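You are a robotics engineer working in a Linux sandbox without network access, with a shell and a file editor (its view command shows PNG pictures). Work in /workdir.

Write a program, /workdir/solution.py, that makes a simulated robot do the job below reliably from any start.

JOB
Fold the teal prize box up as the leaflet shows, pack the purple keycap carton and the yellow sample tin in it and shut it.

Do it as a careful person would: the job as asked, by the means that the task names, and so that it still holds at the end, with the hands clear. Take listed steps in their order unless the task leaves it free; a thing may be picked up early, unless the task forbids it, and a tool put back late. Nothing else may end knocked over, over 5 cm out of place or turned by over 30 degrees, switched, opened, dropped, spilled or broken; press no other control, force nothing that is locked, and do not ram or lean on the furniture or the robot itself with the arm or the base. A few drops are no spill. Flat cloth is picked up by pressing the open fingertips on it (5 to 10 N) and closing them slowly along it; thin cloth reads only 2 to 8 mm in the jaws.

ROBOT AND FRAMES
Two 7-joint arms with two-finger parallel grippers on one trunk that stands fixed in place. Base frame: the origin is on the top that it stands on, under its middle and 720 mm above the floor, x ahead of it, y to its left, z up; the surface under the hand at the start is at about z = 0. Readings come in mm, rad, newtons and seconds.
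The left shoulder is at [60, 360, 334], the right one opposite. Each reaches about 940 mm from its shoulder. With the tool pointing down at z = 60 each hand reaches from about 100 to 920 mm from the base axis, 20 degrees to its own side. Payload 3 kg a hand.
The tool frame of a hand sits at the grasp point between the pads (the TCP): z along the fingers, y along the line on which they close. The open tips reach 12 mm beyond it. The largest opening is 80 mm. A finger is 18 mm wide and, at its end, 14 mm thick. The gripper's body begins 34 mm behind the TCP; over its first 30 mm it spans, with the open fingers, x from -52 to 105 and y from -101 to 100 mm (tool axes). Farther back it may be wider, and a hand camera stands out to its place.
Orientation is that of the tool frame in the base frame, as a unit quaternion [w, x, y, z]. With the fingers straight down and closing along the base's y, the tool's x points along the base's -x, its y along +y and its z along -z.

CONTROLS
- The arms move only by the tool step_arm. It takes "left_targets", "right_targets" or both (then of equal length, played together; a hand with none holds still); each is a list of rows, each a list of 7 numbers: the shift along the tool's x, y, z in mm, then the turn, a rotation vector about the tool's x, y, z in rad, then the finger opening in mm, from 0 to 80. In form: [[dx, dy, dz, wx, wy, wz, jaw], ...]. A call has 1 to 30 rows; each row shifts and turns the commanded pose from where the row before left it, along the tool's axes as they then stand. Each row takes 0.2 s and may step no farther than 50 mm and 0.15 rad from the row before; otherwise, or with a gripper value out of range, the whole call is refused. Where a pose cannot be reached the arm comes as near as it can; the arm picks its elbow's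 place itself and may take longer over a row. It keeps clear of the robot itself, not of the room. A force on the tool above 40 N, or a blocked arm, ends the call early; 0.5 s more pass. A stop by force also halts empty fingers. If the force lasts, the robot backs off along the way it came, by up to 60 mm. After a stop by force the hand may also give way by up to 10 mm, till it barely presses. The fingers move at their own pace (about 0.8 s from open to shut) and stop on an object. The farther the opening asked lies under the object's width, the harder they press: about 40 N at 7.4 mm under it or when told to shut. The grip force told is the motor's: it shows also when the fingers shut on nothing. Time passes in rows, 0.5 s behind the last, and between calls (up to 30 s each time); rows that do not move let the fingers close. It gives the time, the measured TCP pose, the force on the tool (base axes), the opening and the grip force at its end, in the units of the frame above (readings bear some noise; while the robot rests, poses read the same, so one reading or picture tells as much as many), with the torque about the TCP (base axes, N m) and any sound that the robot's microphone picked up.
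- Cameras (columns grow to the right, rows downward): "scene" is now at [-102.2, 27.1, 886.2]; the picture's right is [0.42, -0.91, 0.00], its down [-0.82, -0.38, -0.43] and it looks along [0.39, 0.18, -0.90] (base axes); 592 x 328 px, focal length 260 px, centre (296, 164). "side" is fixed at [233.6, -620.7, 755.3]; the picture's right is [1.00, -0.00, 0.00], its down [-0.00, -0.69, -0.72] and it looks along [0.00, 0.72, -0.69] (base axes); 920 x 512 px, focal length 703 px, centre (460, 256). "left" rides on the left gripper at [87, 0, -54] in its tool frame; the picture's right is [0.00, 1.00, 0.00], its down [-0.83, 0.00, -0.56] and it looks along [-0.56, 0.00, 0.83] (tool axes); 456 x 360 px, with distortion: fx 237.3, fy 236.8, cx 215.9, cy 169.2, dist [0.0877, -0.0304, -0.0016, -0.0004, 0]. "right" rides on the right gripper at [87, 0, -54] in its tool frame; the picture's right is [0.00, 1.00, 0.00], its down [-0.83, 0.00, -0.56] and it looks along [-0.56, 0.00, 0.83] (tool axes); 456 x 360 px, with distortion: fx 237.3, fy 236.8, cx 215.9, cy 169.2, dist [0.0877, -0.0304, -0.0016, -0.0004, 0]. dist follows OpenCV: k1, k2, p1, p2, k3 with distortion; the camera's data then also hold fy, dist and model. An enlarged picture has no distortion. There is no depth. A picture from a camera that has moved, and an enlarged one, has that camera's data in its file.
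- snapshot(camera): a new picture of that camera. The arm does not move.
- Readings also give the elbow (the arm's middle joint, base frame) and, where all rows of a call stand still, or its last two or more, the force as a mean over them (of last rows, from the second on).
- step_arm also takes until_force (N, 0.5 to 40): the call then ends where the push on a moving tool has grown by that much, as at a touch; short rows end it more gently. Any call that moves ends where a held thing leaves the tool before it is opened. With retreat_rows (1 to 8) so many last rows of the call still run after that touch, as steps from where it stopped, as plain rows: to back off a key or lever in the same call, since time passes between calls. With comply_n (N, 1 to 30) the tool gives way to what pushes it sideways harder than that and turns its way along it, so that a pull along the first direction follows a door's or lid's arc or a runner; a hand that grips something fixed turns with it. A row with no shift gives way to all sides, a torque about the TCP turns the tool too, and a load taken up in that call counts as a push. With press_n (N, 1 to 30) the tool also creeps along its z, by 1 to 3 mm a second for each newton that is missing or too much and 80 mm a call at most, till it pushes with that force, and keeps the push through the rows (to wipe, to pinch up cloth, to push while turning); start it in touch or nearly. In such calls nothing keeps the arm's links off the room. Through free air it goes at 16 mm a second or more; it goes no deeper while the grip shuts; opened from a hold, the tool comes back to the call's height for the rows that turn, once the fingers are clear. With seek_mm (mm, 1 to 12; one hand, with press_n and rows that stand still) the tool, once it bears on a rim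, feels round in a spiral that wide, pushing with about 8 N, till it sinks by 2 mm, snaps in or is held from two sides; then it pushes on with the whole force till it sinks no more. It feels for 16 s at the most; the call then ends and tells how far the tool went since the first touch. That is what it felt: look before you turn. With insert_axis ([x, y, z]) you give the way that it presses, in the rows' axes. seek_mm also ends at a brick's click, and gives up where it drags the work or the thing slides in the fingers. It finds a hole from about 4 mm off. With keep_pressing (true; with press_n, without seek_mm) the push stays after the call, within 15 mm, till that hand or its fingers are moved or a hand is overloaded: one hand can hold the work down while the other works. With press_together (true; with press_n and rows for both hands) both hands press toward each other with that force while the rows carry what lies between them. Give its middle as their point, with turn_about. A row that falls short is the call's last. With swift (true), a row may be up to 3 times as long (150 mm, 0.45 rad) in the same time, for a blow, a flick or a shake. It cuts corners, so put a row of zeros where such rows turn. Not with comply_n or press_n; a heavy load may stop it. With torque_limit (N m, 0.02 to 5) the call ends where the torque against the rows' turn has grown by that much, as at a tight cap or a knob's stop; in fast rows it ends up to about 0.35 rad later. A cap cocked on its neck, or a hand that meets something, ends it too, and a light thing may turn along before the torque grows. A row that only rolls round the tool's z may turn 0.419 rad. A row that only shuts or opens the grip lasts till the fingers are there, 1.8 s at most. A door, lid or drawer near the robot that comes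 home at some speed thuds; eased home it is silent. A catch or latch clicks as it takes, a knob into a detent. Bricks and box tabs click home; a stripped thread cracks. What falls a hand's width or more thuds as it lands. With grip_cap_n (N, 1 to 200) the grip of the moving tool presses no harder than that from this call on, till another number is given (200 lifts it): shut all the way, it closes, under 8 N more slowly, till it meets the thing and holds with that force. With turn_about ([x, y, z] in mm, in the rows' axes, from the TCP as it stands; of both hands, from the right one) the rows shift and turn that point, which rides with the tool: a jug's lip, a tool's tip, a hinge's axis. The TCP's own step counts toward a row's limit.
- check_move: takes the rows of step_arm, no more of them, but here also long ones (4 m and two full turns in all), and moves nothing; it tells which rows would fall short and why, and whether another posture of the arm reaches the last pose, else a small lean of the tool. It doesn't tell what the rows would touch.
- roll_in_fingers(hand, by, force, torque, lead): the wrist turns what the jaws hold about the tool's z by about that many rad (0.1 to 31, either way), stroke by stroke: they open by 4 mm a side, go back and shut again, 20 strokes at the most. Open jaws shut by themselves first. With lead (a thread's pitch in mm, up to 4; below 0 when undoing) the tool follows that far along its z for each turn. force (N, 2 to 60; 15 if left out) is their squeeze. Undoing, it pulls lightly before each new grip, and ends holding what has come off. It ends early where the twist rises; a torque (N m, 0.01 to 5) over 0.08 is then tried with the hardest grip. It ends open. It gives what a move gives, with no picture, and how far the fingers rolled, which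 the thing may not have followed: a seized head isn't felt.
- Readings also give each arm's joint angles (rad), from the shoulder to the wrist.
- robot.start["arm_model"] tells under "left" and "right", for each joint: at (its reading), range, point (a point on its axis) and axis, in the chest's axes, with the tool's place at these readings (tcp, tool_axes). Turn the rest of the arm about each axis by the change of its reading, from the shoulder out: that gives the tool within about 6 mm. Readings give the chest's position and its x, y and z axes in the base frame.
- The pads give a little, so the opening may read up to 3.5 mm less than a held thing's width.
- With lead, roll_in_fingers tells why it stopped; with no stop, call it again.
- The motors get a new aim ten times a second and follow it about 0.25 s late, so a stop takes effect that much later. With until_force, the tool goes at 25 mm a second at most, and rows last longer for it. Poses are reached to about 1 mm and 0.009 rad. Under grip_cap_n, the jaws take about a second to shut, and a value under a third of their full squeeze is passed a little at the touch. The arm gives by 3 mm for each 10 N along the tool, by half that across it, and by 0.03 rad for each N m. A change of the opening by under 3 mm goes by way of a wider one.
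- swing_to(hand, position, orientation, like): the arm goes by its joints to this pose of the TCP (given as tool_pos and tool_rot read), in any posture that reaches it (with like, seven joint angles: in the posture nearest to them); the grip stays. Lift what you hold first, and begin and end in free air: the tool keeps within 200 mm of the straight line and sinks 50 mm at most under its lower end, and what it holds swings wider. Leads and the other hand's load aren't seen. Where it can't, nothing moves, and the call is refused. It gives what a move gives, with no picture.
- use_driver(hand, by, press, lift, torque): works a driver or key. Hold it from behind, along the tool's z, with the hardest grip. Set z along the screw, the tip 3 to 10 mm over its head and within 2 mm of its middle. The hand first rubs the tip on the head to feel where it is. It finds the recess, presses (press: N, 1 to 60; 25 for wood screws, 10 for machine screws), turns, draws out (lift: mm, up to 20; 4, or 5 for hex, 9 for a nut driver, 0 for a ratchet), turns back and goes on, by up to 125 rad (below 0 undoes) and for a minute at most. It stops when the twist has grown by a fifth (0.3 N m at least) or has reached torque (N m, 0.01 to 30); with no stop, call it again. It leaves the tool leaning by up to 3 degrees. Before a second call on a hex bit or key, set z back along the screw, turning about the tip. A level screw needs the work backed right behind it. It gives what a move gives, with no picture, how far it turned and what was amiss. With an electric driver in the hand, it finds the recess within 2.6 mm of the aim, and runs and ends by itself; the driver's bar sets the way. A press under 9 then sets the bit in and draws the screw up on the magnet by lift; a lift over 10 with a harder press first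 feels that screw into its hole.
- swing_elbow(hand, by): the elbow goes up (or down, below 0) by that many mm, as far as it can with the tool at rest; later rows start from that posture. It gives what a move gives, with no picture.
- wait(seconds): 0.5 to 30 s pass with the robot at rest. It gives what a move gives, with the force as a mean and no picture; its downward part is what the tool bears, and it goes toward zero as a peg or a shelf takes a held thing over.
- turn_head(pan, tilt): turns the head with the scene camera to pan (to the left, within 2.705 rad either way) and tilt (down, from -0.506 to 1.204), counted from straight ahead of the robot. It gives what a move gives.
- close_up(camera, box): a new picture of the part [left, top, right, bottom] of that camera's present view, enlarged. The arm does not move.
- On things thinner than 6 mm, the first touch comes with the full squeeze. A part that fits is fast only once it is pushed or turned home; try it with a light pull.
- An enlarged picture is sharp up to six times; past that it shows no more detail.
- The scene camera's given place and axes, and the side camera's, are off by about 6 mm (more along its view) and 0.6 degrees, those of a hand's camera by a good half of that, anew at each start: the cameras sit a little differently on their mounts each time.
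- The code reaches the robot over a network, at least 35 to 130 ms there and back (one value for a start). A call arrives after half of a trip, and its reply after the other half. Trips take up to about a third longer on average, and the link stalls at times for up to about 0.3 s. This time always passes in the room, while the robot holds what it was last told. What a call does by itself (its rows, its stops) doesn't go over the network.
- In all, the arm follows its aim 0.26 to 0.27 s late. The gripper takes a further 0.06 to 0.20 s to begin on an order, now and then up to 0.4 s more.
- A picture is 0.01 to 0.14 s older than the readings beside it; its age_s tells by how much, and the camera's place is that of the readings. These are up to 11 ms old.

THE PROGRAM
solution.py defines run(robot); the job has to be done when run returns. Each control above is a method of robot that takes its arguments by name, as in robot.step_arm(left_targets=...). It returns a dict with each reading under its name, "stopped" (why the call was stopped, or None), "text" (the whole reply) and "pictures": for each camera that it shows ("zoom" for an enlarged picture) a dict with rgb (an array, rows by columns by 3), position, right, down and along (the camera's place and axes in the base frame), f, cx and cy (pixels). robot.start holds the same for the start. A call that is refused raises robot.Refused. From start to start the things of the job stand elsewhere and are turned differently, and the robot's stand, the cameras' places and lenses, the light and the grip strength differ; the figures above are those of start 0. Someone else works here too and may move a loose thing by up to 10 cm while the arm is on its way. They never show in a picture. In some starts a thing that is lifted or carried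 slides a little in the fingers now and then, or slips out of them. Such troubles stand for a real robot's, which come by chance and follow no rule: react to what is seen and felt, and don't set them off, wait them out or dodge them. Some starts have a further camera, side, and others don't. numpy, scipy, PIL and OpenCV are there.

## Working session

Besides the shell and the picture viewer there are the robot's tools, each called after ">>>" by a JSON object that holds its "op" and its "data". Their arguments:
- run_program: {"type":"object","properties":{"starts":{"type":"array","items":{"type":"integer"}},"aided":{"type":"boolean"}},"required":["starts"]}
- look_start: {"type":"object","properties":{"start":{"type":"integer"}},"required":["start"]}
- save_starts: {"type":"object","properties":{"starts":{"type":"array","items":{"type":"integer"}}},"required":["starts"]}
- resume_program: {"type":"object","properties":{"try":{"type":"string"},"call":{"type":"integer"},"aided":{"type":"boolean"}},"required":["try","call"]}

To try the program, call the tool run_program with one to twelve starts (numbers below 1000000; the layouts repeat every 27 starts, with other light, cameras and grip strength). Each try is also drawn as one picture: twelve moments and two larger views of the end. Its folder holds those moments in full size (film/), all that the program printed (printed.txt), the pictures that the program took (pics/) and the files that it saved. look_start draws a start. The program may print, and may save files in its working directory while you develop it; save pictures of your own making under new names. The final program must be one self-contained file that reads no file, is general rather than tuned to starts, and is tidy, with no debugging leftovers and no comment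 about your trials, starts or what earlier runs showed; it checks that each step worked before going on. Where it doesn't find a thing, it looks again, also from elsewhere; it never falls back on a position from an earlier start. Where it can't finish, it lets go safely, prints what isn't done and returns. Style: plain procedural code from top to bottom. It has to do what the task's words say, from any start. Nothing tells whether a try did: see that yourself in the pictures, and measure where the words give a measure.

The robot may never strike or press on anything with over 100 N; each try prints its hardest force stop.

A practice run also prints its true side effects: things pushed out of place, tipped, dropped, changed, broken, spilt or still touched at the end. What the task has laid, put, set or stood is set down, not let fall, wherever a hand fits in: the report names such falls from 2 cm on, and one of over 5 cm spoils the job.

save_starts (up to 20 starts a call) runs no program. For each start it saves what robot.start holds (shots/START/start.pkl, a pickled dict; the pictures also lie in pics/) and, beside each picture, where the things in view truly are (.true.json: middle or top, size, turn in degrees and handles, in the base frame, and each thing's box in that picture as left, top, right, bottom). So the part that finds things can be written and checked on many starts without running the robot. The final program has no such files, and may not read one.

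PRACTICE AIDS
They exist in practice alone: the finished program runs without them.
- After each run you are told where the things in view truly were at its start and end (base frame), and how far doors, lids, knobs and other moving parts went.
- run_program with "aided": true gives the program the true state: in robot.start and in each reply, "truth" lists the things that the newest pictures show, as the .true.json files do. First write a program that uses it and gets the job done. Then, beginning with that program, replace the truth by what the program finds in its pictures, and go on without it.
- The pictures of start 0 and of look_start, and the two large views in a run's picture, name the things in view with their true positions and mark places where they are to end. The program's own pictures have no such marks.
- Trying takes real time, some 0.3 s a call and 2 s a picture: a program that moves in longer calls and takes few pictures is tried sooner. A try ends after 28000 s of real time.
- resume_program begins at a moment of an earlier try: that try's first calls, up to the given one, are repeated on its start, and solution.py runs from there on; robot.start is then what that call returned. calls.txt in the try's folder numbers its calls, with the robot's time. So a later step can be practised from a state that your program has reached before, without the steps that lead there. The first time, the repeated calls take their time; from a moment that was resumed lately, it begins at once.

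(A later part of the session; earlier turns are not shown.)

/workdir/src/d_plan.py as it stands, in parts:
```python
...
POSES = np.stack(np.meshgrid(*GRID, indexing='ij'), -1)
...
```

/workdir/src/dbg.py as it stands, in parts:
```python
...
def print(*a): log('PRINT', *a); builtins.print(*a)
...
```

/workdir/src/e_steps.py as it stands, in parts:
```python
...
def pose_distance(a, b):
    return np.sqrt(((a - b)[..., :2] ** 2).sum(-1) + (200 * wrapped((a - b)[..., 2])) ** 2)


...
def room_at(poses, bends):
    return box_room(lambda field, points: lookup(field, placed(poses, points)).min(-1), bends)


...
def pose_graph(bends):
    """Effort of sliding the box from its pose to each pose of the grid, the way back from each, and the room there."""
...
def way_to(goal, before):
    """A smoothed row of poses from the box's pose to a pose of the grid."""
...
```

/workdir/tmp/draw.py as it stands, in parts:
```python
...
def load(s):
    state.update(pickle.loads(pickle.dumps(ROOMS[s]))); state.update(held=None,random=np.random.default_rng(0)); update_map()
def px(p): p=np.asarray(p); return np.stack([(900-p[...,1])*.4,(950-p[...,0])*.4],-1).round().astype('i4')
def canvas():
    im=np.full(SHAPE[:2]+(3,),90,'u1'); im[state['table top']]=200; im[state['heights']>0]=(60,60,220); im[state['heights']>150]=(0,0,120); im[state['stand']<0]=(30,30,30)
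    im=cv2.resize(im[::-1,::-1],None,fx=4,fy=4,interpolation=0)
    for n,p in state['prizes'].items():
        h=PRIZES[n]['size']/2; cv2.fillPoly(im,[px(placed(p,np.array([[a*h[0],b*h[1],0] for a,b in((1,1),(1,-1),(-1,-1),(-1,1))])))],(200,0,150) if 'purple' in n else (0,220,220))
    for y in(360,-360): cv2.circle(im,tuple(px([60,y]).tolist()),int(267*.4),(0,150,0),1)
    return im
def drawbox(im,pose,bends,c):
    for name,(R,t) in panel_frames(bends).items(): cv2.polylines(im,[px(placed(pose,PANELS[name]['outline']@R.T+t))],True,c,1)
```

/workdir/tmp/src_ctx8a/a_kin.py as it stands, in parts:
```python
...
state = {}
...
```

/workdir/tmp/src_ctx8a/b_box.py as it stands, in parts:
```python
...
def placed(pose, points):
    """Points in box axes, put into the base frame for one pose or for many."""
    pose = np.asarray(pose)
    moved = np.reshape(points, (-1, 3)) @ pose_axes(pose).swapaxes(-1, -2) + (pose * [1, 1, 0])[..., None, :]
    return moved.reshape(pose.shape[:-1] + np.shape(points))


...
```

```bash
cd /workdir && cat src/a_kin.py; cat s.sh d.sh fk.sh; ./s.sh 062_start5 170 | tail -60
```

```text
import re

import cv2
import numpy as np
from scipy import ndimage, sparse
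from scipy.sparse import csgraph
from scipy.spatial.transform import Rotation

# Lengths are in mm. Folding angles and leans are in degrees, all other angles in radians.

UP = np.array([0., 0., 1.])
HANDS = ('left', 'right')
OTHER = {'left': 'right', 'right': 'left'}
state = {}


class Trouble(Exception):
    """A step did not work."""


def turned(axis, degrees):
    return Rotation.from_rotvec(np.radians(degrees) * np.asarray(axis, float)).as_matrix()


def wrapped(angle):
    return (angle + np.pi) % (2 * np.pi) - np.pi


# ---------------------------------------------------------------- the arms

MIRROR = {'right': np.array([1., 1., 1.]), 'left': np.array([1., -1., 1.])}
SHOULDER = np.array([60., -360., 334.])
LOW = np.array([-2.862, -1.728, -2.862, 0.105, -2.862, -0.576, -3.648])
HIGH = np.array([2.862, 1.728, 2.862, 3.037, 2.862, 3.124, 2.077])
LINKS = np.array([[0, 0, 0], [0, 0, 0], [82.5, 0, 316], [-82.5, 0, 384], [0, 0, 0], [-88, 0, 107], [0, 0, 100.]])
BALLS = [np.array(link, float) for link in (
    [(0, -70, 0, 62), (0, -15, 0, 62)],
    [(0, 70, 0, 62), (0, 0, 105, 60), (0, 0, 170, 60)],
    [(0, 0, 230, 60), (40, 25, 280, 56), (82, 55, 316, 56)],
    [(0, -55, 0, 56), (-45, -20, 50, 58), (-82, 0, 105, 58)],
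    [(0, 0, -220, 57), (0, 35, -165, 48), (0, 70, -110, 40), (0, 82, -58, 40), (0, 80, 0, 50), (0, 30, 0, 50)],
    [(0, -8, 0, 48), (-45, 0, 0, 48), (-86, 0, -36, 47), (-88, 0, 20, 47)],
    [(0, 0, -38, 48), (0, 0, 5, 46), (0, -72, 38, 35), (0, -28, 38, 35), (0, 28, 38, 35), (0, 72, 38, 35),
     (86, 0, 40, 25), (55, 0, 12, 24), (-35, 0, 38, 23), (0, -20, 82, 20), (0, 20, 82, 20), (0, 0, 100, 14)])]
RADII = np.concatenate([link[:, 3] for link in BALLS])
FIRST_FREE, FIRST_WRIST, FIRST_HAND = 5, 15, 21
WIDE = RADII + 7 * (np.arange(len(RADII)) <= FIRST_HAND)
TIP = 12.2
PAD = np.array([8.6, 14.5])
BODY = np.array([[[-24, -101, -100], [24, 101, -34]], [[-52, -20, -80], [-24, 20, -44]],
                 [[75, -24, -90], [105, 24, -45]], [[24, -20, -110], [75, 20, -70]]], float)


def spin(R, angle, about_z):
    c, s = np.cos(angle)[..., None], np.sin(angle)[..., None]
    x, y, z = R[..., 0], R[..., 1], R[..., 2]
    axes = [c * x + s * y, c * y - s * x, z] if about_z else [c * x - s * z, y, c * z + s * x]
    return np.stack(np.broadcast_arrays(*axes), -1)


def chain(hand, q):
    """Tool position, tool axes, covering balls and Jacobian at joint angles q."""
    m = MIRROR[hand]
    R = np.broadcast_to(np.eye(3), q.shape[:-1] + (3, 3))
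    p = np.broadcast_to(SHOULDER, q.shape[:-1] + (3,))
    pivots, axes, balls = [], [], []
    for i in range(7):
        pivots.append(p)
        axes.append(R[..., 1 if i % 2 else 2])
        R = spin(R, q[..., i], i % 2 == 0)
        balls.append(p[..., None, :] + BALLS[i][:, :3] @ R.swapaxes(-1, -2))
        p = p + R @ LINKS[i]
    axes = np.stack(axes, -2) * m
    lever = (p[..., None, :] - np.stack(pivots, -2)) * m / 1000
    jacobian = np.concatenate([np.cross(axes, lever), axes], -1).swapaxes(-1, -2) * m[1]
    return p * m, R * m * m[:, None], np.concatenate(balls, -2) * m, jacobian


def posture(hand, p, R, twist):
    """Joint angles for a tool pose; twist swings the forearm out of the plane through the shoulder."""
    m = MIRROR[hand]
    R = R * m * m[:, None]
    d = p * m - 207 * R[..., 2] - SHOULDER
    q7 = np.arctan2((d * R[..., 1]).sum(-1), -(d * R[..., 0]).sum(-1)) + twist
    q7 = wrapped(q7 + np.pi / 4) - np.pi / 4
    R6 = spin(R, -q7, True)
    w = np.einsum('...i,...ij->...j', d + 88 * R6[..., 0], R6)
    bend = ((w * w).sum(-1) - 326.59 ** 2 - 392.76 ** 2) / (2 * 326.59 * 392.76)
    q4 = 0.467 + np.arccos(np.clip(bend, -1, 1))
    wx = 82.5 * np.cos(q4) - 316 * np.sin(q4) - 82.5
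    wz = 82.5 * np.sin(q4) + 316 * np.cos(q4) + 384
    q5 = np.arcsin(np.clip(-w[..., 1] / wx, -1, 1))
    q6 = (np.arctan2(np.cos(q5) * wx, wz) - np.arctan2(w[..., 0], w[..., 2]) + 2) % (2 * np.pi) - 2
    R3 = spin(spin(spin(R6, -q6, False), -q5, True), -q4, False)
    both = [np.stack([np.arctan2(s * R3[..., 1, 2], s * R3[..., 0, 2]), s * np.arccos(np.clip(R3[..., 2, 2], -1, 1)),
                      np.arctan2(s * R3[..., 2, 1], -s * R3[..., 2, 0]), q4, q5, q6, q7], -1) for s in (1, -1)]
    wound = [np.abs(q[..., [0, 2]]).max(-1) for q in both]
    q = np.where((wound[0] <= wound[1])[..., None], *both)
    return np.where(((np.abs(bend) < 0.97) & (np.abs(q5) < 1.4))[..., None], q, 9.)


def slack(q):
    """How far the joints are from their ends, as a rough distance at the tool."""
    return 250 * np.minimum(q - LOW, HIGH - q).min(-1)


def follow(hand, q, p, R):
    """Joint angles that the arm takes when it steps from q to a nearby tool pose."""
    for _ in range(3):
        p0, R0, _, jacobian = chain(hand, q)
        E = R @ R0.swapaxes(-1, -2)
        turn = np.stack([E[..., 2, 1] - E[..., 1, 2], E[..., 0, 2] - E[..., 2, 0], E[..., 1, 0] - E[..., 0, 1]], -1) / 2
        error = np.concatenate([(p - p0) / 1000, turn], -1)[..., None]
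        back = jacobian.swapaxes(-1, -2)
        q = q + (back @ np.linalg.solve(jacobian @ back + 1e-4 * np.eye(6), error))[..., 0]
    return q


def tool(camera_side, lean=(0, 0, 0)):
    """Fingers down, camera toward camera_side, wrist leaning toward lean by its length in degrees."""
    x = np.asarray(camera_side, float)
    return turned(np.cross(UP, lean), 1) @ np.column_stack([x, np.cross(-UP, x), -UP])


def tip_at(point, R, jaw=0., toward=None):
    """Tool position that puts the fingertips' lowest part at point, with their middle or their leading edge."""
    corners = np.array([[x * PAD[0], y * (PAD[1] + jaw / 2), TIP] for x in (-1, 1) for y in (-1, 1)]) @ R.T
    offset = np.append(corners.mean(0)[:2], corners[:, 2].min())
    if toward is not None:
        offset = offset + toward * ((corners - offset) @ toward).max()
    return point - offset
#!/bin/sh
# summary of a run folder
grep -E "^(LOOK|PRIZE|PLAN|PLACE|SLIDE|NOROUTE|PRINT|  REFUSED)|FORCE40|passed its limit|out of reach|click" runs/$1/log.txt | sed -E "s/ \{'(holder|worker)'.*//; s/array//g; s/  */ /g; s/np.float64//g" | cut -c1-${2:-200}
#!/bin/sh
# d.sh run t0 t1 : detail between sim times
awk -v a=$2 -v b=$3 '{ if (match($1,/^t[0-9]+$/)) t=substr($1,2)+0; if (t>=a && t<=b) print }' runs/$1/log.txt | grep -v "swing dq 0.0" | sed -E 's/the force on the tool passed its limit.*/FORCE40/; s/STOP row ([0-9]+) .*(changed by|line|push).*/TOUCH \1/; s/array//g; s/  */ /g; s/\((left|right) hand\): //' | cut -c1-${4:-180}
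#!/bin/sh
export OMP_NUM_THREADS=1 OPENBLAS_NUM_THREADS=1
echo "$@" | tr ' ' '\n' | xargs -P2 -n1 python3 /workdir/fake.py 2>&1
LOOK 1 hover pic 8 share 1.00 len 700 moved [-2.1 -1.6 -0.2] err [-2.5 -1.3 0.1] 
LOOK 2 park pic 9 share 0.99 len 1022 moved [13. -6.8 4.8] err [-1.8 -0.9 0.8] 
SLIDE left [-99. 203. 3.] 6 [ 220. -140. -180.]
LOOK 3 hover pic 10 share 1.00 len 462 moved [ 4. 3.3 -0.1] err [2.1 2.5 0.7] 
LOOK 4 park pic 11 share 0.95 len 1148 moved [19.9 -0.9 9. ] err [-1.5 -2.6 0. ] 
PLAN left side 9 t 127.3 [ 200.1 -139.1 -171. ]
LOOK 5 hover pic 13 share 1.00 len 952 moved [ 0.8 0.8 -0.8] err [-0.7 -1.8 -0.8] 
LOOK 6 park pic 16 share 0.96 len 2170 moved [1.4 1. 0.6] err [-1.6 -3.5 0.8] {'LS': (88, 86, 82.0)}
PLACE [320. -40. 160.] score 20 effort 212 room 25 free 2461
SLIDE left left side 7 [ 320. -40. -200.]
LOOK 7 hover pic 17 share 0.96 len 392 moved [ 1.9 -2. -0.5] err [ 0.3 -5.5 0.2] 
LOOK 8 park pic 18 share 1.00 len 1694 moved [0.8 2.3 0.7] err [ 0.7 -3. 0.7] 
PLAN right side 21 t 230.5 [ 318.4 -41.9 -199.3]
LOOK 9 hover pic 20 share 0.95 len 1666 moved [-0.8 3. -0.5] err [-0.2 -0. 0.2] 
LOOK 10 park pic 23 share 0.96 len 3738 moved [-1.5 -4.2 0.5] err [-0.2 -2.6 0.7] {'RS': (88, 88, 82.4)}
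PLAN left back ear 21 t 304.7 [ 321.1 -41.6 -199.3]
LOOK 11 hover pic 25 share 0.99 len 1106 moved [-1.4 2.4 -0.6] err [-1.6 -0.3 0.1] 
LOOK 12 park pic 28 share 0.93 len 2730 moved [ 0.7 -1.6 0.4] err [ 0.4 -2.4 0.5] {'LBE': (85, 85, 85.6)}
PLAN right back ear 16 t 374.0 [ 321.4 -42.6 -199.5]
LOOK 13 hover pic 30 share 0.95 len 1050 moved [ 1.5 -0.1 -1.1] err [ 1.9 -2.6 -0.6] 
LOOK 14 park pic 33 share 0.89 len 2996 moved [-1.1 -1.1 1.1] err [ 0.5 -2.7 0.5] {'RBE': (85, 85, 86.2)}
PLACE [ 280. -140. -180.] score 20 effort 149 room 47 free 1895
SLIDE left right side 5 [ 280. -140. -180.]
LOOK 15 hover pic 34 share 1.00 len 308 moved [7.6 2.6 0.8] err [ 8.1 -0. 1.3] 
LOOK 16 park pic 35 share 0.99 len 1540 moved [-1.3 -5.4 0.5] err [-1.3 -4.4 0.5] 
PLAN left front ear 20 t 479.9 [ 281.3 -134.6 -179.5]
LOOK 17 hover pic 37 share 0.91 len 1638 moved [-0.8 4.6 -0.8] err [-2.2 0.3 -0.3] 
LOOK 18 park pic 40 share 0.90 len 2590 moved [ 1.2 -0.5 0.6] err [-1. -0.2 0.3] {'LFE': (85, 85, 85.1)}
PLAN right front ear 19 t 536.8 [ 281. -138.8 -179.7]
LOOK 19 hover pic 42 share 0.86 len 1526 moved [2.3 0.5 0.3] err [1.3 0.3 0.6] 
LOOK 20 park pic 45 share 0.73 len 3262 moved [-2.6 -0.9 -0.2] err [-1.2 -0.7 0.4] {'RFE': (85, 85, 85.0)}
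PLAN front wall 21 t 598.1 [ 281.2 -138.3 -179.6]
LOOK 21 hover pic 46 share 0.91 len 322 moved [-1.9 0.3 -0.7] err [-3.2 -0.5 -0.3] 
LOOK 22 park pic 48 share 0.96 len 2296 moved [-3.1 -5.8 0.2] err [-2.3 -2.2 -0.2] {'FW': (20, 21, 24.2)}
PLACE [300. -60. 140.] score 22 effort 173 room 15 free 1817
SLIDE left left side 5 [ 300. -60. -220.]
LOOK 23 hover pic 49 share 0.97 len 532 moved [ 4.1 -1.8 -0.1] err [ 1.7 -4.1 -0.3] 
LOOK 24 park pic 50 share 0.72 len 1680 moved [0.6 0.8 0.6] err [ 1. -2.8 0.6] 
PLAN inner wall 22 t 673.6 [ 299. -60.2 -219.4]
LOOK 25 hover pic 52 share 0.94 len 700 moved [-2. 4. -0.5] err [-1. 1.3 0.1] 
 t728 l [ 58.9 -73.3 21.8] e [-1.1 -0.8 0. ] F [ 8.5 -5.2 28.7] j 9.4 ['heard: click, click']
LOOK 26 park pic 55 share 0.94 len 2716 moved [ 1.6 -4. 1.1] err [ 1.3 -2.1 0.2] {'FW': (90, 90, 89.5), 'WT': (90, 90, 89.5), 'IW': (90, 90, 89.7), 'LS': (90, 93, 90.4), 
PLACE [ 300. 60. -180.] score 21 effort 198 room 25 free 3532
SLIDE left left side 7 [ 300. 60. -180.]
LOOK 27 hover pic 56 share 0.78 len 1106 moved [ 2.7 1.9 -0.7] err [ 4. -0.2 -0.5] 
LOOK 28 park pic 57 share 0.97 len 1764 moved [ 0.4 -2.2 0.5] err [ 0.4 -2.2 0.5] 
PLAN back wall 21 t 776.0 [ 299.6 62.2 -179.5]
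LOOK 29 hover pic 58 share 0.98 len 910 moved [ 2.2 1.6 -0.7] err [ 2.6 -0.5 -0.2] 
LOOK 30 park pic 60 share 0.98 len 2492 moved [1.3 2.9 0.8] err [ 0.9 -2.6 0.6] {'BW': (28, 30, 30.4)}
PLACE [ 180. -220. -30.] score 21 effort 697 room 27 free 1811
SLIDE left left side 18 [ 180. -220. -30.]
LOOK 31 hover pic 61 share 0.98 len 742 moved [-2.5 -1.5 0.4] err [-1.5 -4.1 1. ] 
LOOK 32 park pic 62 share 0.99 len 1750 moved [1.7 8.6 0.3] err [1.6 2.8 0.3] 
PLAN lid flap 21 t 853.1 [ 185.8 -213.4 -29.7]
LOOK 33 hover pic 64 share 0.88 len 966 moved [-1.4 -4.3 -0.6] err [ 0.2 -1.5 -0.3] 
LOOK 34 park pic 67 share 0.31 len 2884 moved [12. 17.9 7.7] err [12.5 6. 7.4] {'LF': (16, 16, 57.2)}
LOOK 35 park pic 68 share 0.43 len 4116 moved [12.4 28.7 9.9] err [12.9 16.8 9.5] {'LF': (68, 68, 57.2)}
LOOK 36 park pic 75 share 0.17 len 16436 moved [ 4.2 73.5 7.9] err [ 5. 61.7 7.5] {'LF': (116, 116, 57.2)}
LOOK 37 park pic 84 share 0.27 len 29946 moved [ 2.1 196. 176.5] err [ 3.6 184.2 176.2] {'LF': (112, 112, 57.2)}
PRINT Not finished, since the box is not to be found. Not done: left lid wing, right lid wing, lid flap, purple keycap carton, yellow sample tin, lid.
```

```bash
cd /workdir && ./s.sh 062_start0 150 | grep -v "^LOOK.*share \(0.[89]\|1.0\)" | head -70; echo; ./s.sh 062_start23 150 | grep -v "^LOOK.*share \(0.[89]\|1.0\)" | head -50
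```

```text
PLACE [280. 340. 90.] score 15 effort 251 room 20 free 5188
SLIDE right [-116. 102. 3.] 6 [265. 320. 100.]
SLIDE left [-116. -102. 3.] 3 [280. 340. 90.]
SLIDE left [-116. -102. 3.] 2 [280. 340. 90.]
SLIDE left [-116. -102. 3.] 2 [280. 340. 90.]
SLIDE left [-116. -102. 3.] 2 [280. 340. 90.]
PLAN left side 7 t 169.6 [269.2 331.8 96.4]
PLACE [180. 140. 30.] score 4 effort 716 room 10 free 3120
SLIDE right left side 8 [185. 200. 42.5]
SLIDE right left side 5 [180. 140. 30.]
PLACE [180. 60. -10.] score 5 effort 848 room 15 free 3120
SLIDE right left side 7 [180. 60. -10.]
PLACE [180. 100. 10.] score 4 effort 277 room 15 free 3120
SLIDE right left side 4 [180. 100. 10.]
PLAN right side 16 t 359.5 [179.3 100.7 9.8]
PLACE [240. 140. -20.] score 22 effort 134 room 29 free 1570
SLIDE right right side 5 [240. 140. -20.]
PLAN right front ear 19 t 479.9 [239.2 139.9 -20.2]
PLAN right back ear 14 t 540.7 [240.9 141.3 -19.9]
NOROUTE left [[-1.08, -0.3, -0.06, 2.2, -0.02, 1.25, -0.48], [0.87, 0.27, 0.48, 2.38, -0.46, 1.04, -0.21], [0.36, 0.83, 0.79, 1.76, -0.59, 0.86, 0.17]
NOROUTE left [[0.85, 0.29, 0.52, 2.37, -0.47, 1.04, -0.19], [-1.15, -0.3, 0.0, 2.2, 0.0, 1.25, -0.5], [0.39, 0.79, 0.75, 1.77, -0.54, 0.84, 0.14]]
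PLACE [260. 160. 140.] score 22 effort 648 room 31 free 1819
SLIDE right left side 17 [260. 160. 140.]
PLAN left front ear 21 t 642.0 [260.1 161.6 140. ]
PLAN left back ear 19 t 704.6 [262.4 161.9 139.7]
PLACE [320. 200. 110.] score 18 effort 129 room 27 free 2200
SLIDE left left side 4 [320. 200. 110.]
PLAN front wall 18 t 783.0 [315.8 201.5 110.3]
PLACE [360. 220. -50.] score 20 effort 621 room 20 free 1923
SLIDE right right side 17 [360. 220. -50.]
PLAN inner wall 20 t 853.4 [361. 221.3 -49.9]
 t906 r [-61.1 -70.3 21.8] e [-1.1 2.2 0. ] F [ 5.6 -4.3 27.9] j 9.9 ['heard: click, click']
PLACE [300. 180. -50.] score 20 effort 80 room 31 free 3115
SLIDE left right side 4 [300. 180. -50.]
PLAN back wall 15 t 950.9 [300.3 180.9 -49.7]
PLACE [ 260. 360. -160.] score 20 effort 787 room 13 free 1330
SLIDE right right side 10 [ 260. 355. -130.]
 t1010 r [-121.7 -3.3 46.5] e [0. 0. 0.] F [2.5 0.9 1.1] j 2.5 STOP row 21 (right hand): the force on the tool passed its limit 
PRINT sliding the box: the right hand was stopped or fell short
LOOK 48 park pic 78 share 0.03 len 1974 moved [-9.4 -2.7 -7. ] err [108.5 113.4 72.4] 
LOOK 49 park pic 79 share 0.18 len 3948 moved [ 73.3 129.7 70.3] err [ -6.6 218.9 149.8] 
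PLAN lid flap 14 t 1053.0 [ 271. 347.8 -127.8]
LOOK 52 park pic 91 share 0.23 len 3038 moved [-2.8 21.2 0.5] err [-2.2 10.7 0.1] {'LF': (120, 120, 58.6)}
LOOK 53 park pic 92 share 0.47 len 3472 moved [-16.4 37.4 -15.4] err [-15.6 27. -15.8] {'LF': (104, 104, 58.6)}
LOOK 54 park pic 99 share 0.27 len 13160 moved [-16.9 37.1 -14.7] err [-16.1 26.6 -15.2] {'LF': (120, 120, 58.6)}
LOOK 55 park pic 108 share 0.21 len 25592 moved [ 6.2 196.9 172. ] err [ 8.4 186.3 171.5] {'LF': (100, 99, 58.6)}
PRINT Not finished, since the box is not to be found. Not done: left lid wing, right lid wing, lid flap, purple keycap carton, yellow sample tin, lid.

PLACE [300. 160. 10.] score 20 effort 376 room 48 free 7706
SLIDE left [ 99. 203. 3.] 6 [200. 160. -40.]
SLIDE left [ 99. 203. 3.] 6 [280. 160. 0.]
PLAN right side 19 t 112.2 [270.5 156.6 -4. ]
PLACE [340. 40. 20.] score 20 effort 185 room 20 free 5692
SLIDE left right side 7 [340. 40. 20.]
PLAN left side 21 t 225.8 [339.4 42.9 20.3]
PLAN right front ear 22 t 314.0 [340.3 41.2 19.9]
PLAN right back ear 21 t 376.9 [342.1 42.5 19.8]
PLAN left front ear 11 t 441.8 [341.9 42.9 20. ]
PLACE [360. 80. 40.] score 20 effort 84 room 23 free 4637
SLIDE left left side 3 [360. 80. 40.]
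LOOK 17 hover pic 39 share 0.50 len 420 moved [-0.3 -5.5 -1. ] err [ 0.3 -3.4 -1.1] 
PRINT sliding the box: the box is not where it was
PLACE [300. 220. 70.] score 21 effort 288 room 35 free 4637
SLIDE right left side 9 [300. 220. 70.]
PLAN left back ear 21 t 547.1 [305. 221.5 70.3]
LOOK 22 park pic 47 share 0.75 len 2310 moved [ 1.2 0.1 -0.3] err [ 0.3 -0.6 -0.1] {'LBE': (85, 85, 85.1)}
PLACE [300. 180. 100.] score 21 effort 116 room 30 free 4862
SLIDE right left side 4 [300. 180. 100.]
PLAN front wall 20 t 638.7 [299. 182.4 100. ]
LOOK 26 park pic 52 share 0.69 len 2128 moved [ -1.8 -16.1 2.5] err [ 1.7 6.6 -0.1] {'FW': (12, 10, -0.2)}
PLAN front wall 23 t 672.3 [313.2 180.3 102. ]
LOOK 28 park pic 55 share 0.66 len 1918 moved [ 1.6 -19.7 0.9] err [0.6 0.9 0.7] {'FW': (26, 26, 21.2)}
PLACE [260. 20. 130.] score 22 effort 237 room 34 free 3946
SLIDE left left side 9 [260. 20. 130.]
LOOK 30 park pic 57 share 0.12 len 1834 moved [-3.7 -3.3 -0.4] err [-14.1 69.8 31.6] 
LOOK 31 park pic 58 share 0.66 len 3178 moved [-27.9 -70.8 -32.1] err [ 1.1 -0.3 -0.1] 
LOOK 32 park pic 65 share 0.59 len 13930 moved [-28.4 -71.1 -32.3] err [ 0.9 -0.9 -0.3] 
LOOK 33 park pic 74 share 0.64 len 26166 moved [-28.4 -70.9 -32.3] err [ 0.7 -0.7 -0.3] 
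SLIDE left left side 5 [260. 20. 130.]
LOOK 35 park pic 76 share 0.12 len 1932 moved [ 4.6 -4.7 -2.8] err [-8.9 69.3 29.2] 
LOOK 36 park pic 77 share 0.55 len 3024 moved [-34.1 -86.6 -32.1] err [ 1.6 -20.7 -0.1] 
LOOK 37 park pic 84 share 0.58 len 14000 moved [-23.8 -69.6 -32.1] err [ 1.4 -0.8 -0.1] 
LOOK 38 park pic 93 share 0.62 len 26390 moved [-23.9 -69.2 -32. ] err [ 1.1 -0.5 -0. ] 
SLIDE left left side 5 [260. 20. 130.]
LOOK 40 park pic 95 share 0.63 len 1596 moved [ -2.9 -19.9 -9.7] err [ 1.6 -2.3 0.3] 
LOOK 41 park pic 96 share 0.48 len 3682 moved [ -5.7 -36.9 -9.9] err [ 1.9 -19.5 0.1] 
LOOK 42 park pic 103 share 0.64 len 14070 moved [ -2.6 -21. -10.5] err [ 2.3 -1. -0.5] 
LOOK 43 park pic 112 share 0.65 len 25914 moved [ -3.1 -20.9 -10.5] err [ 2.3 -0.1 0.5] 
PLAN inner wall 21 t 991.0 [278. 31.1 119.6]
 t1046 l [ 58.7 -71.9 21.9] e [-1.3 0.6 0. ] F [ 6. 5.7 29. ] j 9.6 ['heard: click, click']
LOOK 45 park pic 117 share 0.64 len 2968 moved [2.4 6. 0.4] err [3.8 3. 1.7] {'FW': (90, 87, 89.5), 'WT': (90, 90, 89.0), 'IW': (90, 90, 90.2), 'LS': 
PLACE [360. 140. 110.] score 21 effort 159 room 65 free 7065
SLIDE left left side 6 [360. 140. 110.]
LOOK 47 park pic 119 share 0.70 len 2128 moved [ 2.8 -0.5 0.4] err [ 1.9 -0.2 0.4] 
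PLAN back wall 15 t 1092.4 [359.5 142.8 110.4]
LOOK 48 hover pic 120 share 0.38 len 700 moved [-0.9 -0.1 -1.7] err [ 1. -0.3 -1.3] 
PRINT back wall: the box is not where it was
PLACE [ 220. 240. -150.] score 21 effort 409 room 29 free 4095
```

```bash
cd /workdir && ./d.sh 062_start23 638 745 170 | cut -c1-170; echo; ./d.sh 062_start0 995 1016 200
```

```text
LOOK 24 park pic 49 share 0.92 len 1582 moved [ 2.6 0.6 -0. ] err [ 1.6 0.8 -0. ] 
PLAN front wall 20 t 638.7 [299. 182.4 100. ] {'worker': ('right', ([ 0., -130., 0.]), ([ 0. , 1. , -0.2]), ([ 0. , -0.2, -1. ]))}
 t643 r swing dq 0.11 e [ 0.2 -0.1 -0.2] 
 t647 r [-89.3 42.5 104.8] e [ 0.2 0.5 -0.2] F [ 0.1 0.4 -0.2] j 43.9 
LOOK 25 hover pic 50 share 0.97 len 504 moved [-2.6 2.4 -0.5] err [-1. 3.2 -0.5] 
 t648 r [-90.7 46.6 70.1] e [-1.2 0.4 -0.5] F [ 0.9 -0.6 0. ] j 43.9 
 t649 r [-90.5 42.3 47.2] e [-1. 0.3 0.2] F [0.1 0.2 0.1] j 43.9 
 t651 r [-89.7 42.1 47.4] e [-0.2 0.1 0.4] F [-1.1 0.2 1.4] j 2.4 
 > pinched IW=1 LBE=85 LFE=87 LLW=1 LS=90 RBE=83 RFE=82 RS=76 WT=-1 @[[301, 180, 2], 99, 0] 
 t654 r [-89.5 16.8 88. ] e [ 0. 0.6 -0.2] F [ 0.3 -0.2 0.2] j 2.5 
 > third BW=-10 FW=8 IW=2 LBE=85 LFE=87 LLW=1 LS=86 L=-5 RBE=83 RFE=82 RS=76 WT=2 @[[312, 182, 27], 101, 13] 
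 t658 r [-89.5 -56.9 126.7] e [ 0. -0.2 -0.2] F [-2.2 1. 0.2] j 2.4 
 > tipped BW=-10 FW=13 IW=6 LBE=85 LFE=86 LLW=1 LS=83 L=-8 RBE=83 RFE=82 RS=76 WT=7 @[[368, 191, 56], 103, 26] 
 t663 r [-89.2 41. 56.9] e [ 0.3 -1. 9.9] F [-7.8 -0.4 22.2] j 2.9 
 > back BW=58 IW=6 LBE=89 LFE=86 LLW=1 LS=92 L=10 RBE=83 RFE=82 RS=76 WT=1 @[[313, 185, 54], 103, 40] 
 t665 r [-90.5 41.1 57.1] e [-1. -0.9 10.1] F [-0.1 -0.3 0.4] j 29.7 
 > done BW=15 IW=6 LBE=81 LFE=86 LLW=1 LS=81 L=-2 RBE=82 RFE=82 RLW=1 RS=76 WT=1 @[[320, 180, 2], 102, 0] 
 t666 r [-88.6 41.8 104.5] e [ 0.9 -0.2 -0.5] F [0. 0.3 0.2] j 29.7 
 t667 r [-88.6 42.1 104.8] e [ 0.9 0.1 -0.2] F [-0.3 0.2 -0.2] j 29.7 
 t670 r swing dq 0.12 e [ 0.1 -0.9 0.3] 
LOOK 26 park pic 52 share 0.69 len 2128 moved [ -1.8 -16.1 2.5] err [ 1.7 6.6 -0.1] {'FW': (12, 10, -0.2)}
PLAN front wall 23 t 672.3 [313.2 180.3 102. ] {'worker': ('right', ([ 0., -130., 0.]), ([ 0. , 0.9, -0.4]), ([ 0. , -0.4, -0.9]))}
 t679 r [-89.1 41.9 105. ] e [ 0.4 -0.1 0. ] F [-0.2 -0.8 -0.2] j 43.5 
LOOK 27 hover pic 53 share 0.96 len 378 moved [-2.2 -3.5 -0.2] err [-0.5 3.1 -0.2] 
 t681 r [-89.9 52. 69.4] e [-0.4 -0.1 0.6] F [-0.7 -0.2 0.6] j 43.5 
 t682 r [-89.9 42.5 48. ] e [-0.4 0.5 1. ] F [ 0.1 -0.2 -0.2] j 43.5 
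 t684 r [-89.9 42.5 48. ] e [-0.4 0.5 1. ] F [-0.5 0.4 0.5] j 2.7 
 > pinched BW=16 IW=1 LBE=81 LFE=86 LLW=1 LS=90 L=-2 RBE=82 RFE=82 RLW=1 RS=76 WT=1 @[[321, 180, 2], 102, 0] 
 t687 r [-90.3 15.8 89.6] e [-0.8 -0.4 1.4] F [0.5 1.2 1.4] j 2.6 
 > third BW=16 FW=13 IW=2 LBE=81 LFE=86 LLW=1 LS=90 L=-2 RBE=82 RFE=82 RLW=1 RS=76 WT=3 @[[330, 181, 31], 102, 18] 
 t691 r [-89.8 -56.3 126.8] e [-0.3 0.4 -0.1] F [-0.1 -0.3 2.1] j 2.7 
 > tipped BW=18 FW=48 IW=1 LBE=81 LFE=86 LLW=1 LS=89 L=-2 RBE=82 RFE=81 RLW=1 RS=76 WT=2 @[[366, 189, 61], 102, 50] 
 t696 r [-89.7 40.7 54.1] e [-0.2 -1.3 7.1] F [-2.4 0.4 16.5] j 2.7 
 > back BW=19 FW=22 IW=1 LBE=85 LFE=86 LLW=1 LS=90 L=-1 RBE=82 RFE=81 RLW=1 RS=76 WT=1 @[[334, 182, 22], 102, 16] 
 t698 r [-89.4 40.9 54.1] e [ 0.1 -1.1 7.1] F [-0.8 0.2 -0.6] j 29.8 
 > done BW=19 FW=21 IW=1 LBE=85 LFE=86 LLW=1 LS=80 L=-1 RBE=82 RFE=81 RLW=1 RS=76 WT=1 @[[337, 184, 2], 102, 0] 
 t699 r [-91.3 42. 104.6] e [-1.8 0. -0.4] F [ 0.7 0.1 -0.3] j 29.8 
 t700 r [-89. 41.7 105. ] e [ 0.5 -0.3 0. ] F [-1. 0.2 -0.2] j 29.8 
LOOK 28 park pic 55 share 0.66 len 1918 moved [ 1.6 -19.7 0.9] err [0.6 0.9 0.7] {'FW': (26, 26, 21.2)}
PLACE [260. 20. 130.] score 22 effort 237 room 34 free 3946
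SLIDE left left side 9 [260. 20. 130.]
 t718 l [-89.9 0.3 105.2] e [-0.4 0.3 0.2] F [-0.5 0.3 -0.3] j 39.9 
LOOK 29 hover pic 56 share 0.87 len 420 moved [-4.9 -3. -0.4] err [-4.2 -2.2 0.3] 
 t719 l [-88.8 0.5 69.4] e [ 0.7 0.5 -0.1] F [-0.5 -0.9 -0.3] j 39.9 
 t721 l [-89.4 1. 45.3] e [ 0.1 1. -0.2] F [ 0.4 -0.6 1.1] j 39.9 
 t723 l [-89.5 0.9 45.5] e [0. 0.9 0. ] F [-1.1 -1.2 2.3] j 2.8 
 > pinched BW=19 FW=21 IW=1 LBE=85 LFE=86 LLW=1 LS=90 L=-1 RBE=82 RFE=81 RLW=1 RS=76 WT=1 @[[338, 180, 2], 102, 0] 
 t726 l [-223.1 59.5 57.1] e [ -4.2 -11.1 11.6] F [ -2.5 -26.8 19.7] j 13.5 
 t729 l [-101.1 -9.9 58.6] e [-11.6 -9.9 13.1] F [-0.6 0.5 0. ] j 29.7 
 t730 l [-90.4 1.2 105.7] e [-0.9 1.2 0.7] F [ 0.2 0.7 -0.4] j 29.7 
 > let go BW=19 FW=20 IW=1 LBE=85 LFE=86 LLW=1 LS=80 L=-1 RBE=82 RFE=81 RLW=1 RS=76 WT=1 @[[332, 42, 2], 98, 0] 
 t732 l swing dq 0.26 e [-0.4 0.5 0.3] 
LOOK 30 park pic 57 share 0.12 len 1834 moved [-3.7 -3.3 -0.4] err [-14.1 69.8 31.6] 
LOOK 31 park pic 58 share 0.66 len 3178 moved [-27.9 -70.8 -32.1] err [ 1.1 -0.3 -0.1] 

 t1000 r [ 88.9 -0.2 105. ] e [-0.6 -0.2 0. ] F [ 0. -0.6 0.1] j 40.6 
LOOK 47 hover pic 77 share 1.00 len 532 moved [-1.4 4.2 -0.1] err [-2.1 4.3 0.5] 
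 t1002 r [89.6 9.9 67.4] e [ 0.1 0.1 -0. ] F [0. 0. 0.6] j 40.6 
 t1003 r [89.4 0.8 45.7] e [-0.1 0.8 0.2] F [ 0.6 -0.8 -0.7] j 40.6 
 t1005 r [89.4 0.8 45.7] e [-0.1 0.8 0.2] F [-0.2 -0.5 -0.1] j 2.5 
 > pinched BW=31 FW=90 IW=90 LBE=84 LFE=90 LS=89 L=-1 RBE=85 RFE=90 RS=90 WT=89 @[[298, 182, 2], -49, 0] 
 t1010 r [-121.7 -3.3 46.5] e [0. 0. 0.] F [2.5 0.9 1.1] j 2.5 STOP row 21 FORCE40
PRINT sliding the box: the right hand was stopped or fell short
 t1011 r [-121.4 -3.5 45.3] e [ 0.3 -0.3 -1.2] F [-0.6 -1. -0.2] j 25.6 
 t1012 r [-122.4 -3.5 162.8] e [-0.8 -0.3 -0.6] F [ 0. -0.6 0.8] j 25.6 
```

```bash
cd /workdir && for r in 061_start2 062_start5 062_start9 062_start0; do echo $r; grep -A22 "^PLAN back wall" runs/$r/log.txt | grep -E "PLAN|third|tipped|back|done" | sed -E 's/array//g; s/  */ /g' | cut -c1-190; done; grep -A60 "^PLAN lid flap" runs/062_start5/log.txt | grep -E "^ *>" | cut -c1-150
```

```text
061_start2
PLAN back wall 22 t 941.8 [416.2 181.3 100.7] {'worker': ('right', ([ 0., 130., 0.]), ([ 0. , -0.9, -0.4]), ([ 0. , 0.4, -0.9]))}
 > done BW=25 FW=90 IW=90 LBE=83 LFE=90 LLW=0 LS=90 RBE=85 RFE=90 RS=89 WT=89 @[[411, 179, 2], 100, 0] 
062_start5
PLAN back wall 21 t 776.0 [ 299.6 62.2 -179.5] {'worker': ('right', ([ 0., 130., 0.]), ([0. , 0.9, 0.4]), ([ 0. , 0.4, -0.9]))}
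 > third BW=33 FW=90 IW=90 LBE=86 LFE=90 LS=90 RBE=86 RFE=90 RS=89 WT=90 @[[298, 48, 44], 180, 33] 
 > tipped BW=89 FW=90 IW=90 LBE=90 LFE=90 LS=90 RBE=90 RFE=90 RS=89 WT=90 @[[297, -15, 78], 180, 89] 
 > back BW=32 FW=90 IW=90 LBE=86 LFE=90 LS=90 RBE=85 RFE=90 RS=89 WT=90 @[[298, 55, 11], 180, 7] 
 > done BW=30 FW=90 IW=90 LBE=86 LFE=90 LS=90 RBE=85 RFE=90 RS=89 WT=90 @[[297, 55, 2], 180, 0] 
062_start9
PLAN back wall 11 t 813.8 [ 278.3 -179. -168.8] {'worker': ('right', ([ 0., 130., 0.]), ([0. , 0.9, 0.4]), ([ 0. , 0.4, -0.9]))}
 > third BW=34 FW=90 IW=90 LBE=85 LFE=90 LS=90 RBE=85 RFE=90 RS=89 WT=89 @[[279, -189, 44], -169, 34] 
 > tipped BW=88 FW=90 IW=90 LBE=90 LFE=90 LS=90 L=2 RBE=90 RFE=90 RS=89 WT=89 @[[290, -252, 80], -169, 90] 
 > back BW=32 FW=90 IW=90 LBE=85 LFE=90 LS=90 L=2 RBE=85 RFE=90 RS=89 WT=89 @[[278, -183, 10], -170, 6] 
 > done BW=30 FW=90 IW=90 LBE=85 LFE=90 LS=90 L=2 RBE=85 RFE=90 RS=89 WT=89 @[[278, -183, 2], -169, 0] 
062_start0
PLAN back wall 15 t 950.9 [300.3 180.9 -49.7] {'worker': ('left', ([ 0., 130., 0.]), ([ 0. , -1. , -0.2]), ([ 0. , 0.2, -1. ]))}
 > third BW=34 FW=90 IW=90 LBE=84 LFE=90 LS=89 L=-1 RBE=85 RFE=90 RS=90 WT=89 @[[305, 188, 45], -49, 35] 
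 > tipped BW=86 FW=90 IW=90 LBE=89 LFE=90 LS=89 L=4 RBE=89 RFE=90 RS=90 WT=89 @[[354, 231, 83], -49, 91] 
 > back BW=33 FW=90 IW=90 LBE=84 LFE=90 LS=89 L=4 RBE=85 RFE=90 RS=90 WT=89 @[[299, 181, 8], -49, 5] 
 > done BW=31 FW=90 IW=90 LBE=84 LFE=90 LS=89 L=4 RBE=85 RFE=90 RS=90 WT=89 @[[300, 181, 2], -49, 0] 
    > rocked BW=30 FW=90 IW=90 LBE=85 LFE=90 LS=90 L=-2 LF=1 RBE=85 RFE=90 RLW=1 RS=89 WT=90 @[[189, -206, 38], -30, 29] 
    > lifted BW=30 FW=90 IW=90 LBE=85 LFE=90 LS=90 LF=44 RBE=85 RFE=90 RLW=1 RS=89 WT=90 @[[188, -206, 40], -30, 30] 
    > rest BW=30 FW=90 IW=90 LBE=85 LFE=90 LS=90 LF=17 RBE=85 RFE=90 RLW=1 RS=89 WT=90 @[[188, -206, 40], -30, 30] 
    > peak BW=30 FW=90 IW=90 LBE=85 LFE=90 LS=90 LF=100 RBE=85 RFE=90 RLW=1 RS=89 WT=90 @[[188, -206, 40], -30, 30] 
    > peak BW=30 FW=90 IW=90 LBE=85 LFE=90 LS=90 LF=100 RBE=85 RFE=90 RLW=1 RS=89 WT=90 @[[188, -206, 40], -30, 30] 
    > done BW=30 FW=90 IW=90 LBE=85 LFE=90 LS=90 LF=57 RBE=85 RFE=90 RLW=1 RS=89 WT=90 @[[188, -206, 40], -30, 30] 
```

```bash
cd /workdir && cat runs/062_start0/printed.txt | tail -5; cat fake.py | head -80; cat tmp/draw.py; python3 - <<'E'
import pickle
d=pickle.load(open('runs/062_start0/look012.pkl','rb'))
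print(d.keys()); 
for k,t in d['true'].items():
    if 'now' not in t: print(k,{a:b for a,b in t.items() if a in('centre','size','yaw','top')})
E
```

```text
sliding the box: the right hand was stopped or fell short
Not finished, since the box is not to be found. Not done: left lid wing, right lid wing, lid flap, purple keycap carton, yellow sample tin, lid.
import sys, os, pickle, time, builtins
os.makedirs('/workdir/tmp/fake', exist_ok=True); os.chdir('/workdir/tmp/fake')
src = open(os.environ.get('SOL', '/workdir/solution.py')).read()
ROOMS = pickle.load(open('/workdir/tmp/rooms.pkl', 'rb'))
def one(s, seed=0):
    G = {}
    exec(src.replace("reading(hand, 'contact_force') @ out > 2.5", 'True').replace("'log.txt'", f"'log{s}.txt'").replace("'full.txt'", "'/dev/null'").replace('default_rng(0)', f'default_rng({seed})'), G)
    np, state, chain, follow, Rotation = G['np'], G['state'], G['chain'], G['follow'], G['Rotation']
    events = []; rng = np.random.default_rng(seed); worst = {'slack': 99, 'around': 99, 'arms': 99}
    class Robot:
        class Refused(Exception): pass
        def __init__(s):
            s.q = {h: G['HOME'].copy() for h in G['HANDS']}; s.jaw = {h: 80. for h in s.q}; s.t = 0; s.calls = 0; s.thick = {h: 3 for h in s.q}; s.start = s.reply()
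        def reply(s, stopped=None, text=''):
            s.calls += 1; r = {'t': s.t, 'stopped': stopped, 'text': text}
            for h, q in s.q.items():
                p, R = chain(h, q)[:2]
                r |= {h + '_tool_pos': p, h + '_tool_rot': np.roll(Rotation.from_matrix(R).as_quat(), 1), h + '_joint angles': q, h + '_opening': s.jaw[h], h + '_contact_force': np.zeros(3)}
            return r
        def watch(s, h):
            balls = chain(h, s.q[h])[2]
            now = {'slack': G['slack'](s.q[h]), 'around': (G['lookup'](state['space'], balls[5:]) - G['RADII'][5:]).min(), 'arms': G['ball_gap'](balls, chain(G['OTHER'][h], s.q[G['OTHER'][h]])[2])}
                if v < -2 and not (k == 'around' and s.thick[h] > 9): events.append(f'!{k}{v:.0f}'); G['log']('EVENT', k, round(v), h, s.q[h].round(2).tolist(), (G['lookup'](state['space'], balls[5:]) - G['RADII'][5:]).argmin() + 5)
        def step_arm(s, left_targets=None, right_targets=None, **m):
            h, rows = ('left', left_targets) if left_targets else ('right', right_targets)
            p, R = chain(h, s.q[h])[:2]; assert len(rows) <= 30
            for i, r in enumerate(rows):
                assert np.linalg.norm(r[:3]) <= 50 and np.linalg.norm(r[3:6]) <= .15 and 0 <= r[6] <= 80, r
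                p = p + R @ r[:3]; R = R @ Rotation.from_rotvec(r[3:6]).as_matrix(); s.t += .2
                q0 = s.q[h]
                if np.any(r[:6]): s.q[h] = follow(h, s.q[h], p, R)
                s.jaw[h] = max(r[6], s.thick[h]) if r[6] < 45 else r[6]
                if G['slack'](s.q[h]) < -3 or np.linalg.norm(chain(h, s.q[h])[0] - p) > 3:
                    s.q[h] = np.clip(s.q[h], G['LOW'], G['HIGH']); events.append('!REACH'); G['log']('REACH', h, i, chain(h, s.q[h])[0] - p, q0.round(2).tolist(), s.q[h].round(2).tolist(), np.linalg.svd(chain(h, s.q[h])[3])[1][-1]); return s.reply(text='out of reach')
                if i % 4 == 3 or i == len(rows) - 1: s.watch(h)
                if 'until_force' in m and i + 1 >= min(len(rows) * (.46 if len(rows) < 28 else .9), 28): return s.reply(f'row {i + 1} line')
            s.t += .6; return s.reply(text='click' if m.get('press_n') == 28 else '')
        def swing_to(s, hand, position, like, orientation):
            q0 = s.q[hand]
            for q in np.linspace(q0, like, 6): s.q[hand] = q; s.watch(hand)
            s.t += 2.5; return s.reply()
        def wait(s, seconds): s.t += seconds; return s.reply()
    robot = Robot(); room = pickle.loads(pickle.dumps(ROOMS[s]))
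    def survey(): state.update(room); G['update_map']()
    def see_box(outcomes=({},), views=()):
        G['park'](); ok = not state.pop('trouble', False)
        state['bends'] = state['bends'] | (outcomes[0] if ok else {}); state['ok'] = ok
        state['pose'] = state['pose'] + rng.normal(size=3) * [1, 1, .006] * (6 if G['is_flat']() else 2); return []
    def see_prize(name, views): return state.pop('down', state['prizes'][name])
    def put(plan):
        p, R = G['on_box'](*plan['worker']['keys'][1]); g, A = state['held']['keys'][1]; M = R @ A.T; c = p - M @ g
        state['down'] = np.array([c[0], c[1], np.arctan2(M[1, 0], M[0, 0])])
    def wrap(name, before=None, after=None):
        f = G[name]
        def g(*a, **k):
            if before: before(*a)
            r = f(*a, **k)
            if after: after(*a)
            return r
        G[name] = g
    G.update(survey=survey, see_box=see_box, see_prize=see_prize, check_box=lambda hands: None, picture=lambda c: None, trace_prize=lambda *a: None,
             find_prize=lambda v, n, w: state['prizes'][n].copy())
    G['print'] = lambda *a: (events.append('<' + ' '.join(map(str, a))[:90] + '>'), G['log'](*a))
    wrap('trace_plan', lambda n, sc, p: events.append(f"{G['short'](n)}{sc:.0f}"))
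    wrap('slide', lambda w: events.append('~'), lambda w: events.append('%.0f' % G['pose_distance'](w[0], state['pose'])))
    wrap('back_off', lambda: state.update(trouble=True))
    wrap('pick_up', lambda n, r: (robot.thick.update({r['hand']: 48}), events.append(str(r['hold']))))
    wrap('put_in', put, lambda p: robot.thick.update(left=3, right=3))
    t = time.time(); G['run'](robot)
    out = []
    for e in events:
        if out and e[0] == '!' and out[-1][:4] == e[:4]: out[-1] = max(e, out[-1], key=lambda x: (len(x), x))
        else: out.append(e)
    builtins.print(s, 'sim %d calls %d cpu %d:' % (robot.t, robot.calls, time.time() - t), ' '.join(out).replace('~ ', '~').replace('<The box is folded, packed and shut.>', 'OK'), flush=True)
if __name__ == '__main__':
    seed = int(os.environ.get('SEED', 0))
    for s in map(int, sys.argv[1:]): one(s, seed)
import pickle,os,sys
os.chdir('/workdir/tmp'); G={}; exec(open('/workdir/solution.py').read(),G); globals().update({k:v for k,v in G.items() if k!='print' and not k.startswith('__')})
ROOMS=pickle.load(open('/workdir/tmp/rooms.pkl','rb'))
def load(s):
    state.update(pickle.loads(pickle.dumps(ROOMS[s]))); state.update(held=None,random=np.random.default_rng(0)); update_map()
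def px(p): p=np.asarray(p); return np.stack([(900-p[...,1])*.4,(950-p[...,0])*.4],-1).round().astype('i4')
def canvas():
    im=np.full(SHAPE[:2]+(3,),90,'u1'); im[state['table top']]=200; im[state['heights']>0]=(60,60,220); im[state['heights']>150]=(0,0,120); im[state['stand']<0]=(30,30,30)
    im=cv2.resize(im[::-1,::-1],None,fx=4,fy=4,interpolation=0)
    for n,p in state['prizes'].items():
        h=PRIZES[n]['size']/2; cv2.fillPoly(im,[px(placed(p,np.array([[a*h[0],b*h[1],0] for a,b in((1,1),(1,-1),(-1,-1),(-1,1))])))],(200,0,150) if 'purple' in n else (0,220,220))
    for y in(360,-360): cv2.circle(im,tuple(px([60,y]).tolist()),int(267*.4),(0,150,0),1)
    return im
def drawbox(im,pose,bends,c):
    for name,(R,t) in panel_frames(bends).items(): cv2.polylines(im,[px(placed(pose,PANELS[name]['outline']@R.T+t))],True,c,1)
dict_keys(['kind', 'raw', 'true', 'pose', 'bends', 'mounts', 'whites', 'heights', 'outcome'])
 {'centre': [268.0, 333.0, 2.0], 'size': [179.0, 153.0, 3.0], 'yaw': 97.0}
purple keycap carton {'centre': [407.0, 18.0, 16.0], 'size': [50.0, 95.0, 17.0], 'yaw': 23.0}
inside {'top': [266.0, 333.0, 3.0], 'size': [152.0, 116.0], 'yaw': 97.0}
yellow sample tin {'centre': [482.0, 50.0, 16.0], 'size': [48.0, 78.0, 17.0], 'yaw': 23.0}
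prizes board {'centre': [448.0, 23.0, 4.0], 'size': [160.0, 160.0, 7.0], 'yaw': 23.0}
orange t-shirt {'centre': [361.0, -231.0, 28.0]}
```

```bash
cd /workdir && cat > tmp/v0.py <<'E'
exec(open('/workdir/tmp/draw.py').read())
import glob
load(0)
fs=sorted(glob.glob('/workdir/runs/062_start0/look*.pkl'))
im=canvas()
for f,c in zip(fs[11:20],[(255,0,0)]*2+[(0,140,0)]*2+[(0,0,255)]*2+[(0,140,255)]*3):
    d=pickle.load(open(f,'rb')); t=d['true']; b=t['prizes board']
    print(f[-11:],d['kind'],t['']['centre'],t['']['yaw'],b['centre'],b['yaw'])
    drawbox(im,np.array([*t['']['centre'][:2],np.radians(t['']['yaw'])]),d['bends'],c)
    cv2.polylines(im,[px(placed(np.array([*b['centre'][:2],np.radians(b['yaw'])]),np.array([[80*a,80*e,0] for a,e in((1,1),(1,-1),(-1,-1),(-1,1))])))],True,c,1)
print(state['board'])
state['pose']=np.array([269.2,331.8,np.radians(96.4)]); state['bends']={'left side':82}
e,before,room=pose_graph(state['bends'])
goal=pose_distance(POSES.reshape(-1,3),np.array([180,140,np.radians(30)])).argmin()
way=way_to(goal,before); print(np.column_stack([way*[1,1,57.3],room_at(way,state['bends'])]))
cv2.imwrite('/workdir/tmp/v.png',cv2.resize(im[100:480,100:560],None,fx=2,fy=2))
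E
python3 tmp/v0.py
```

```text
look012.pkl park [268.0, 333.0, 2.0] 97.0 [448.0, 23.0, 4.0] 23.0
look013.pkl hover [268.0, 333.0, 2.0] 97.0 [448.0, 23.0, 4.0] 23.0
look014.pkl park [183.0, 203.0, 2.0] 43.0 [448.0, 23.0, 4.0] 23.0
look015.pkl hover [183.0, 203.0, 2.0] 43.0 [448.0, 23.0, 4.0] 23.0
look016.pkl park [180.0, 143.0, 2.0] 31.0 [454.0, 1.0, 4.0] 35.0
look017.pkl hover [180.0, 143.0, 2.0] 31.0 [454.0, 1.0, 4.0] 35.0
look018.pkl park [181.0, 63.0, 2.0] -10.0 [454.0, 0.0, 4.0] 35.0
look019.pkl hover [181.0, 63.0, 2.0] -10.0 [454.0, 0.0, 4.0] 35.0
look020.pkl park [180.0, 101.0, 2.0] 10.0 [454.0, 0.0, 4.0] 35.0
[448.5  22.4   0.4]
[[269.2 331.8  96.4  64.8]
 [262.3 302.9  89.1  82.7]
 [255.  280.   80.   63. ]
 [240.  260.   70.   36.2]
 [220.  240.   60.   13.8]
 [200.  220.   50.   22. ]
 [185.  200.   42.5  18.8]
 [180.  180.   37.5   2.1]
 [180.  160.   32.5  -3. ]
 [180.  140.   30.   10.6]]
```

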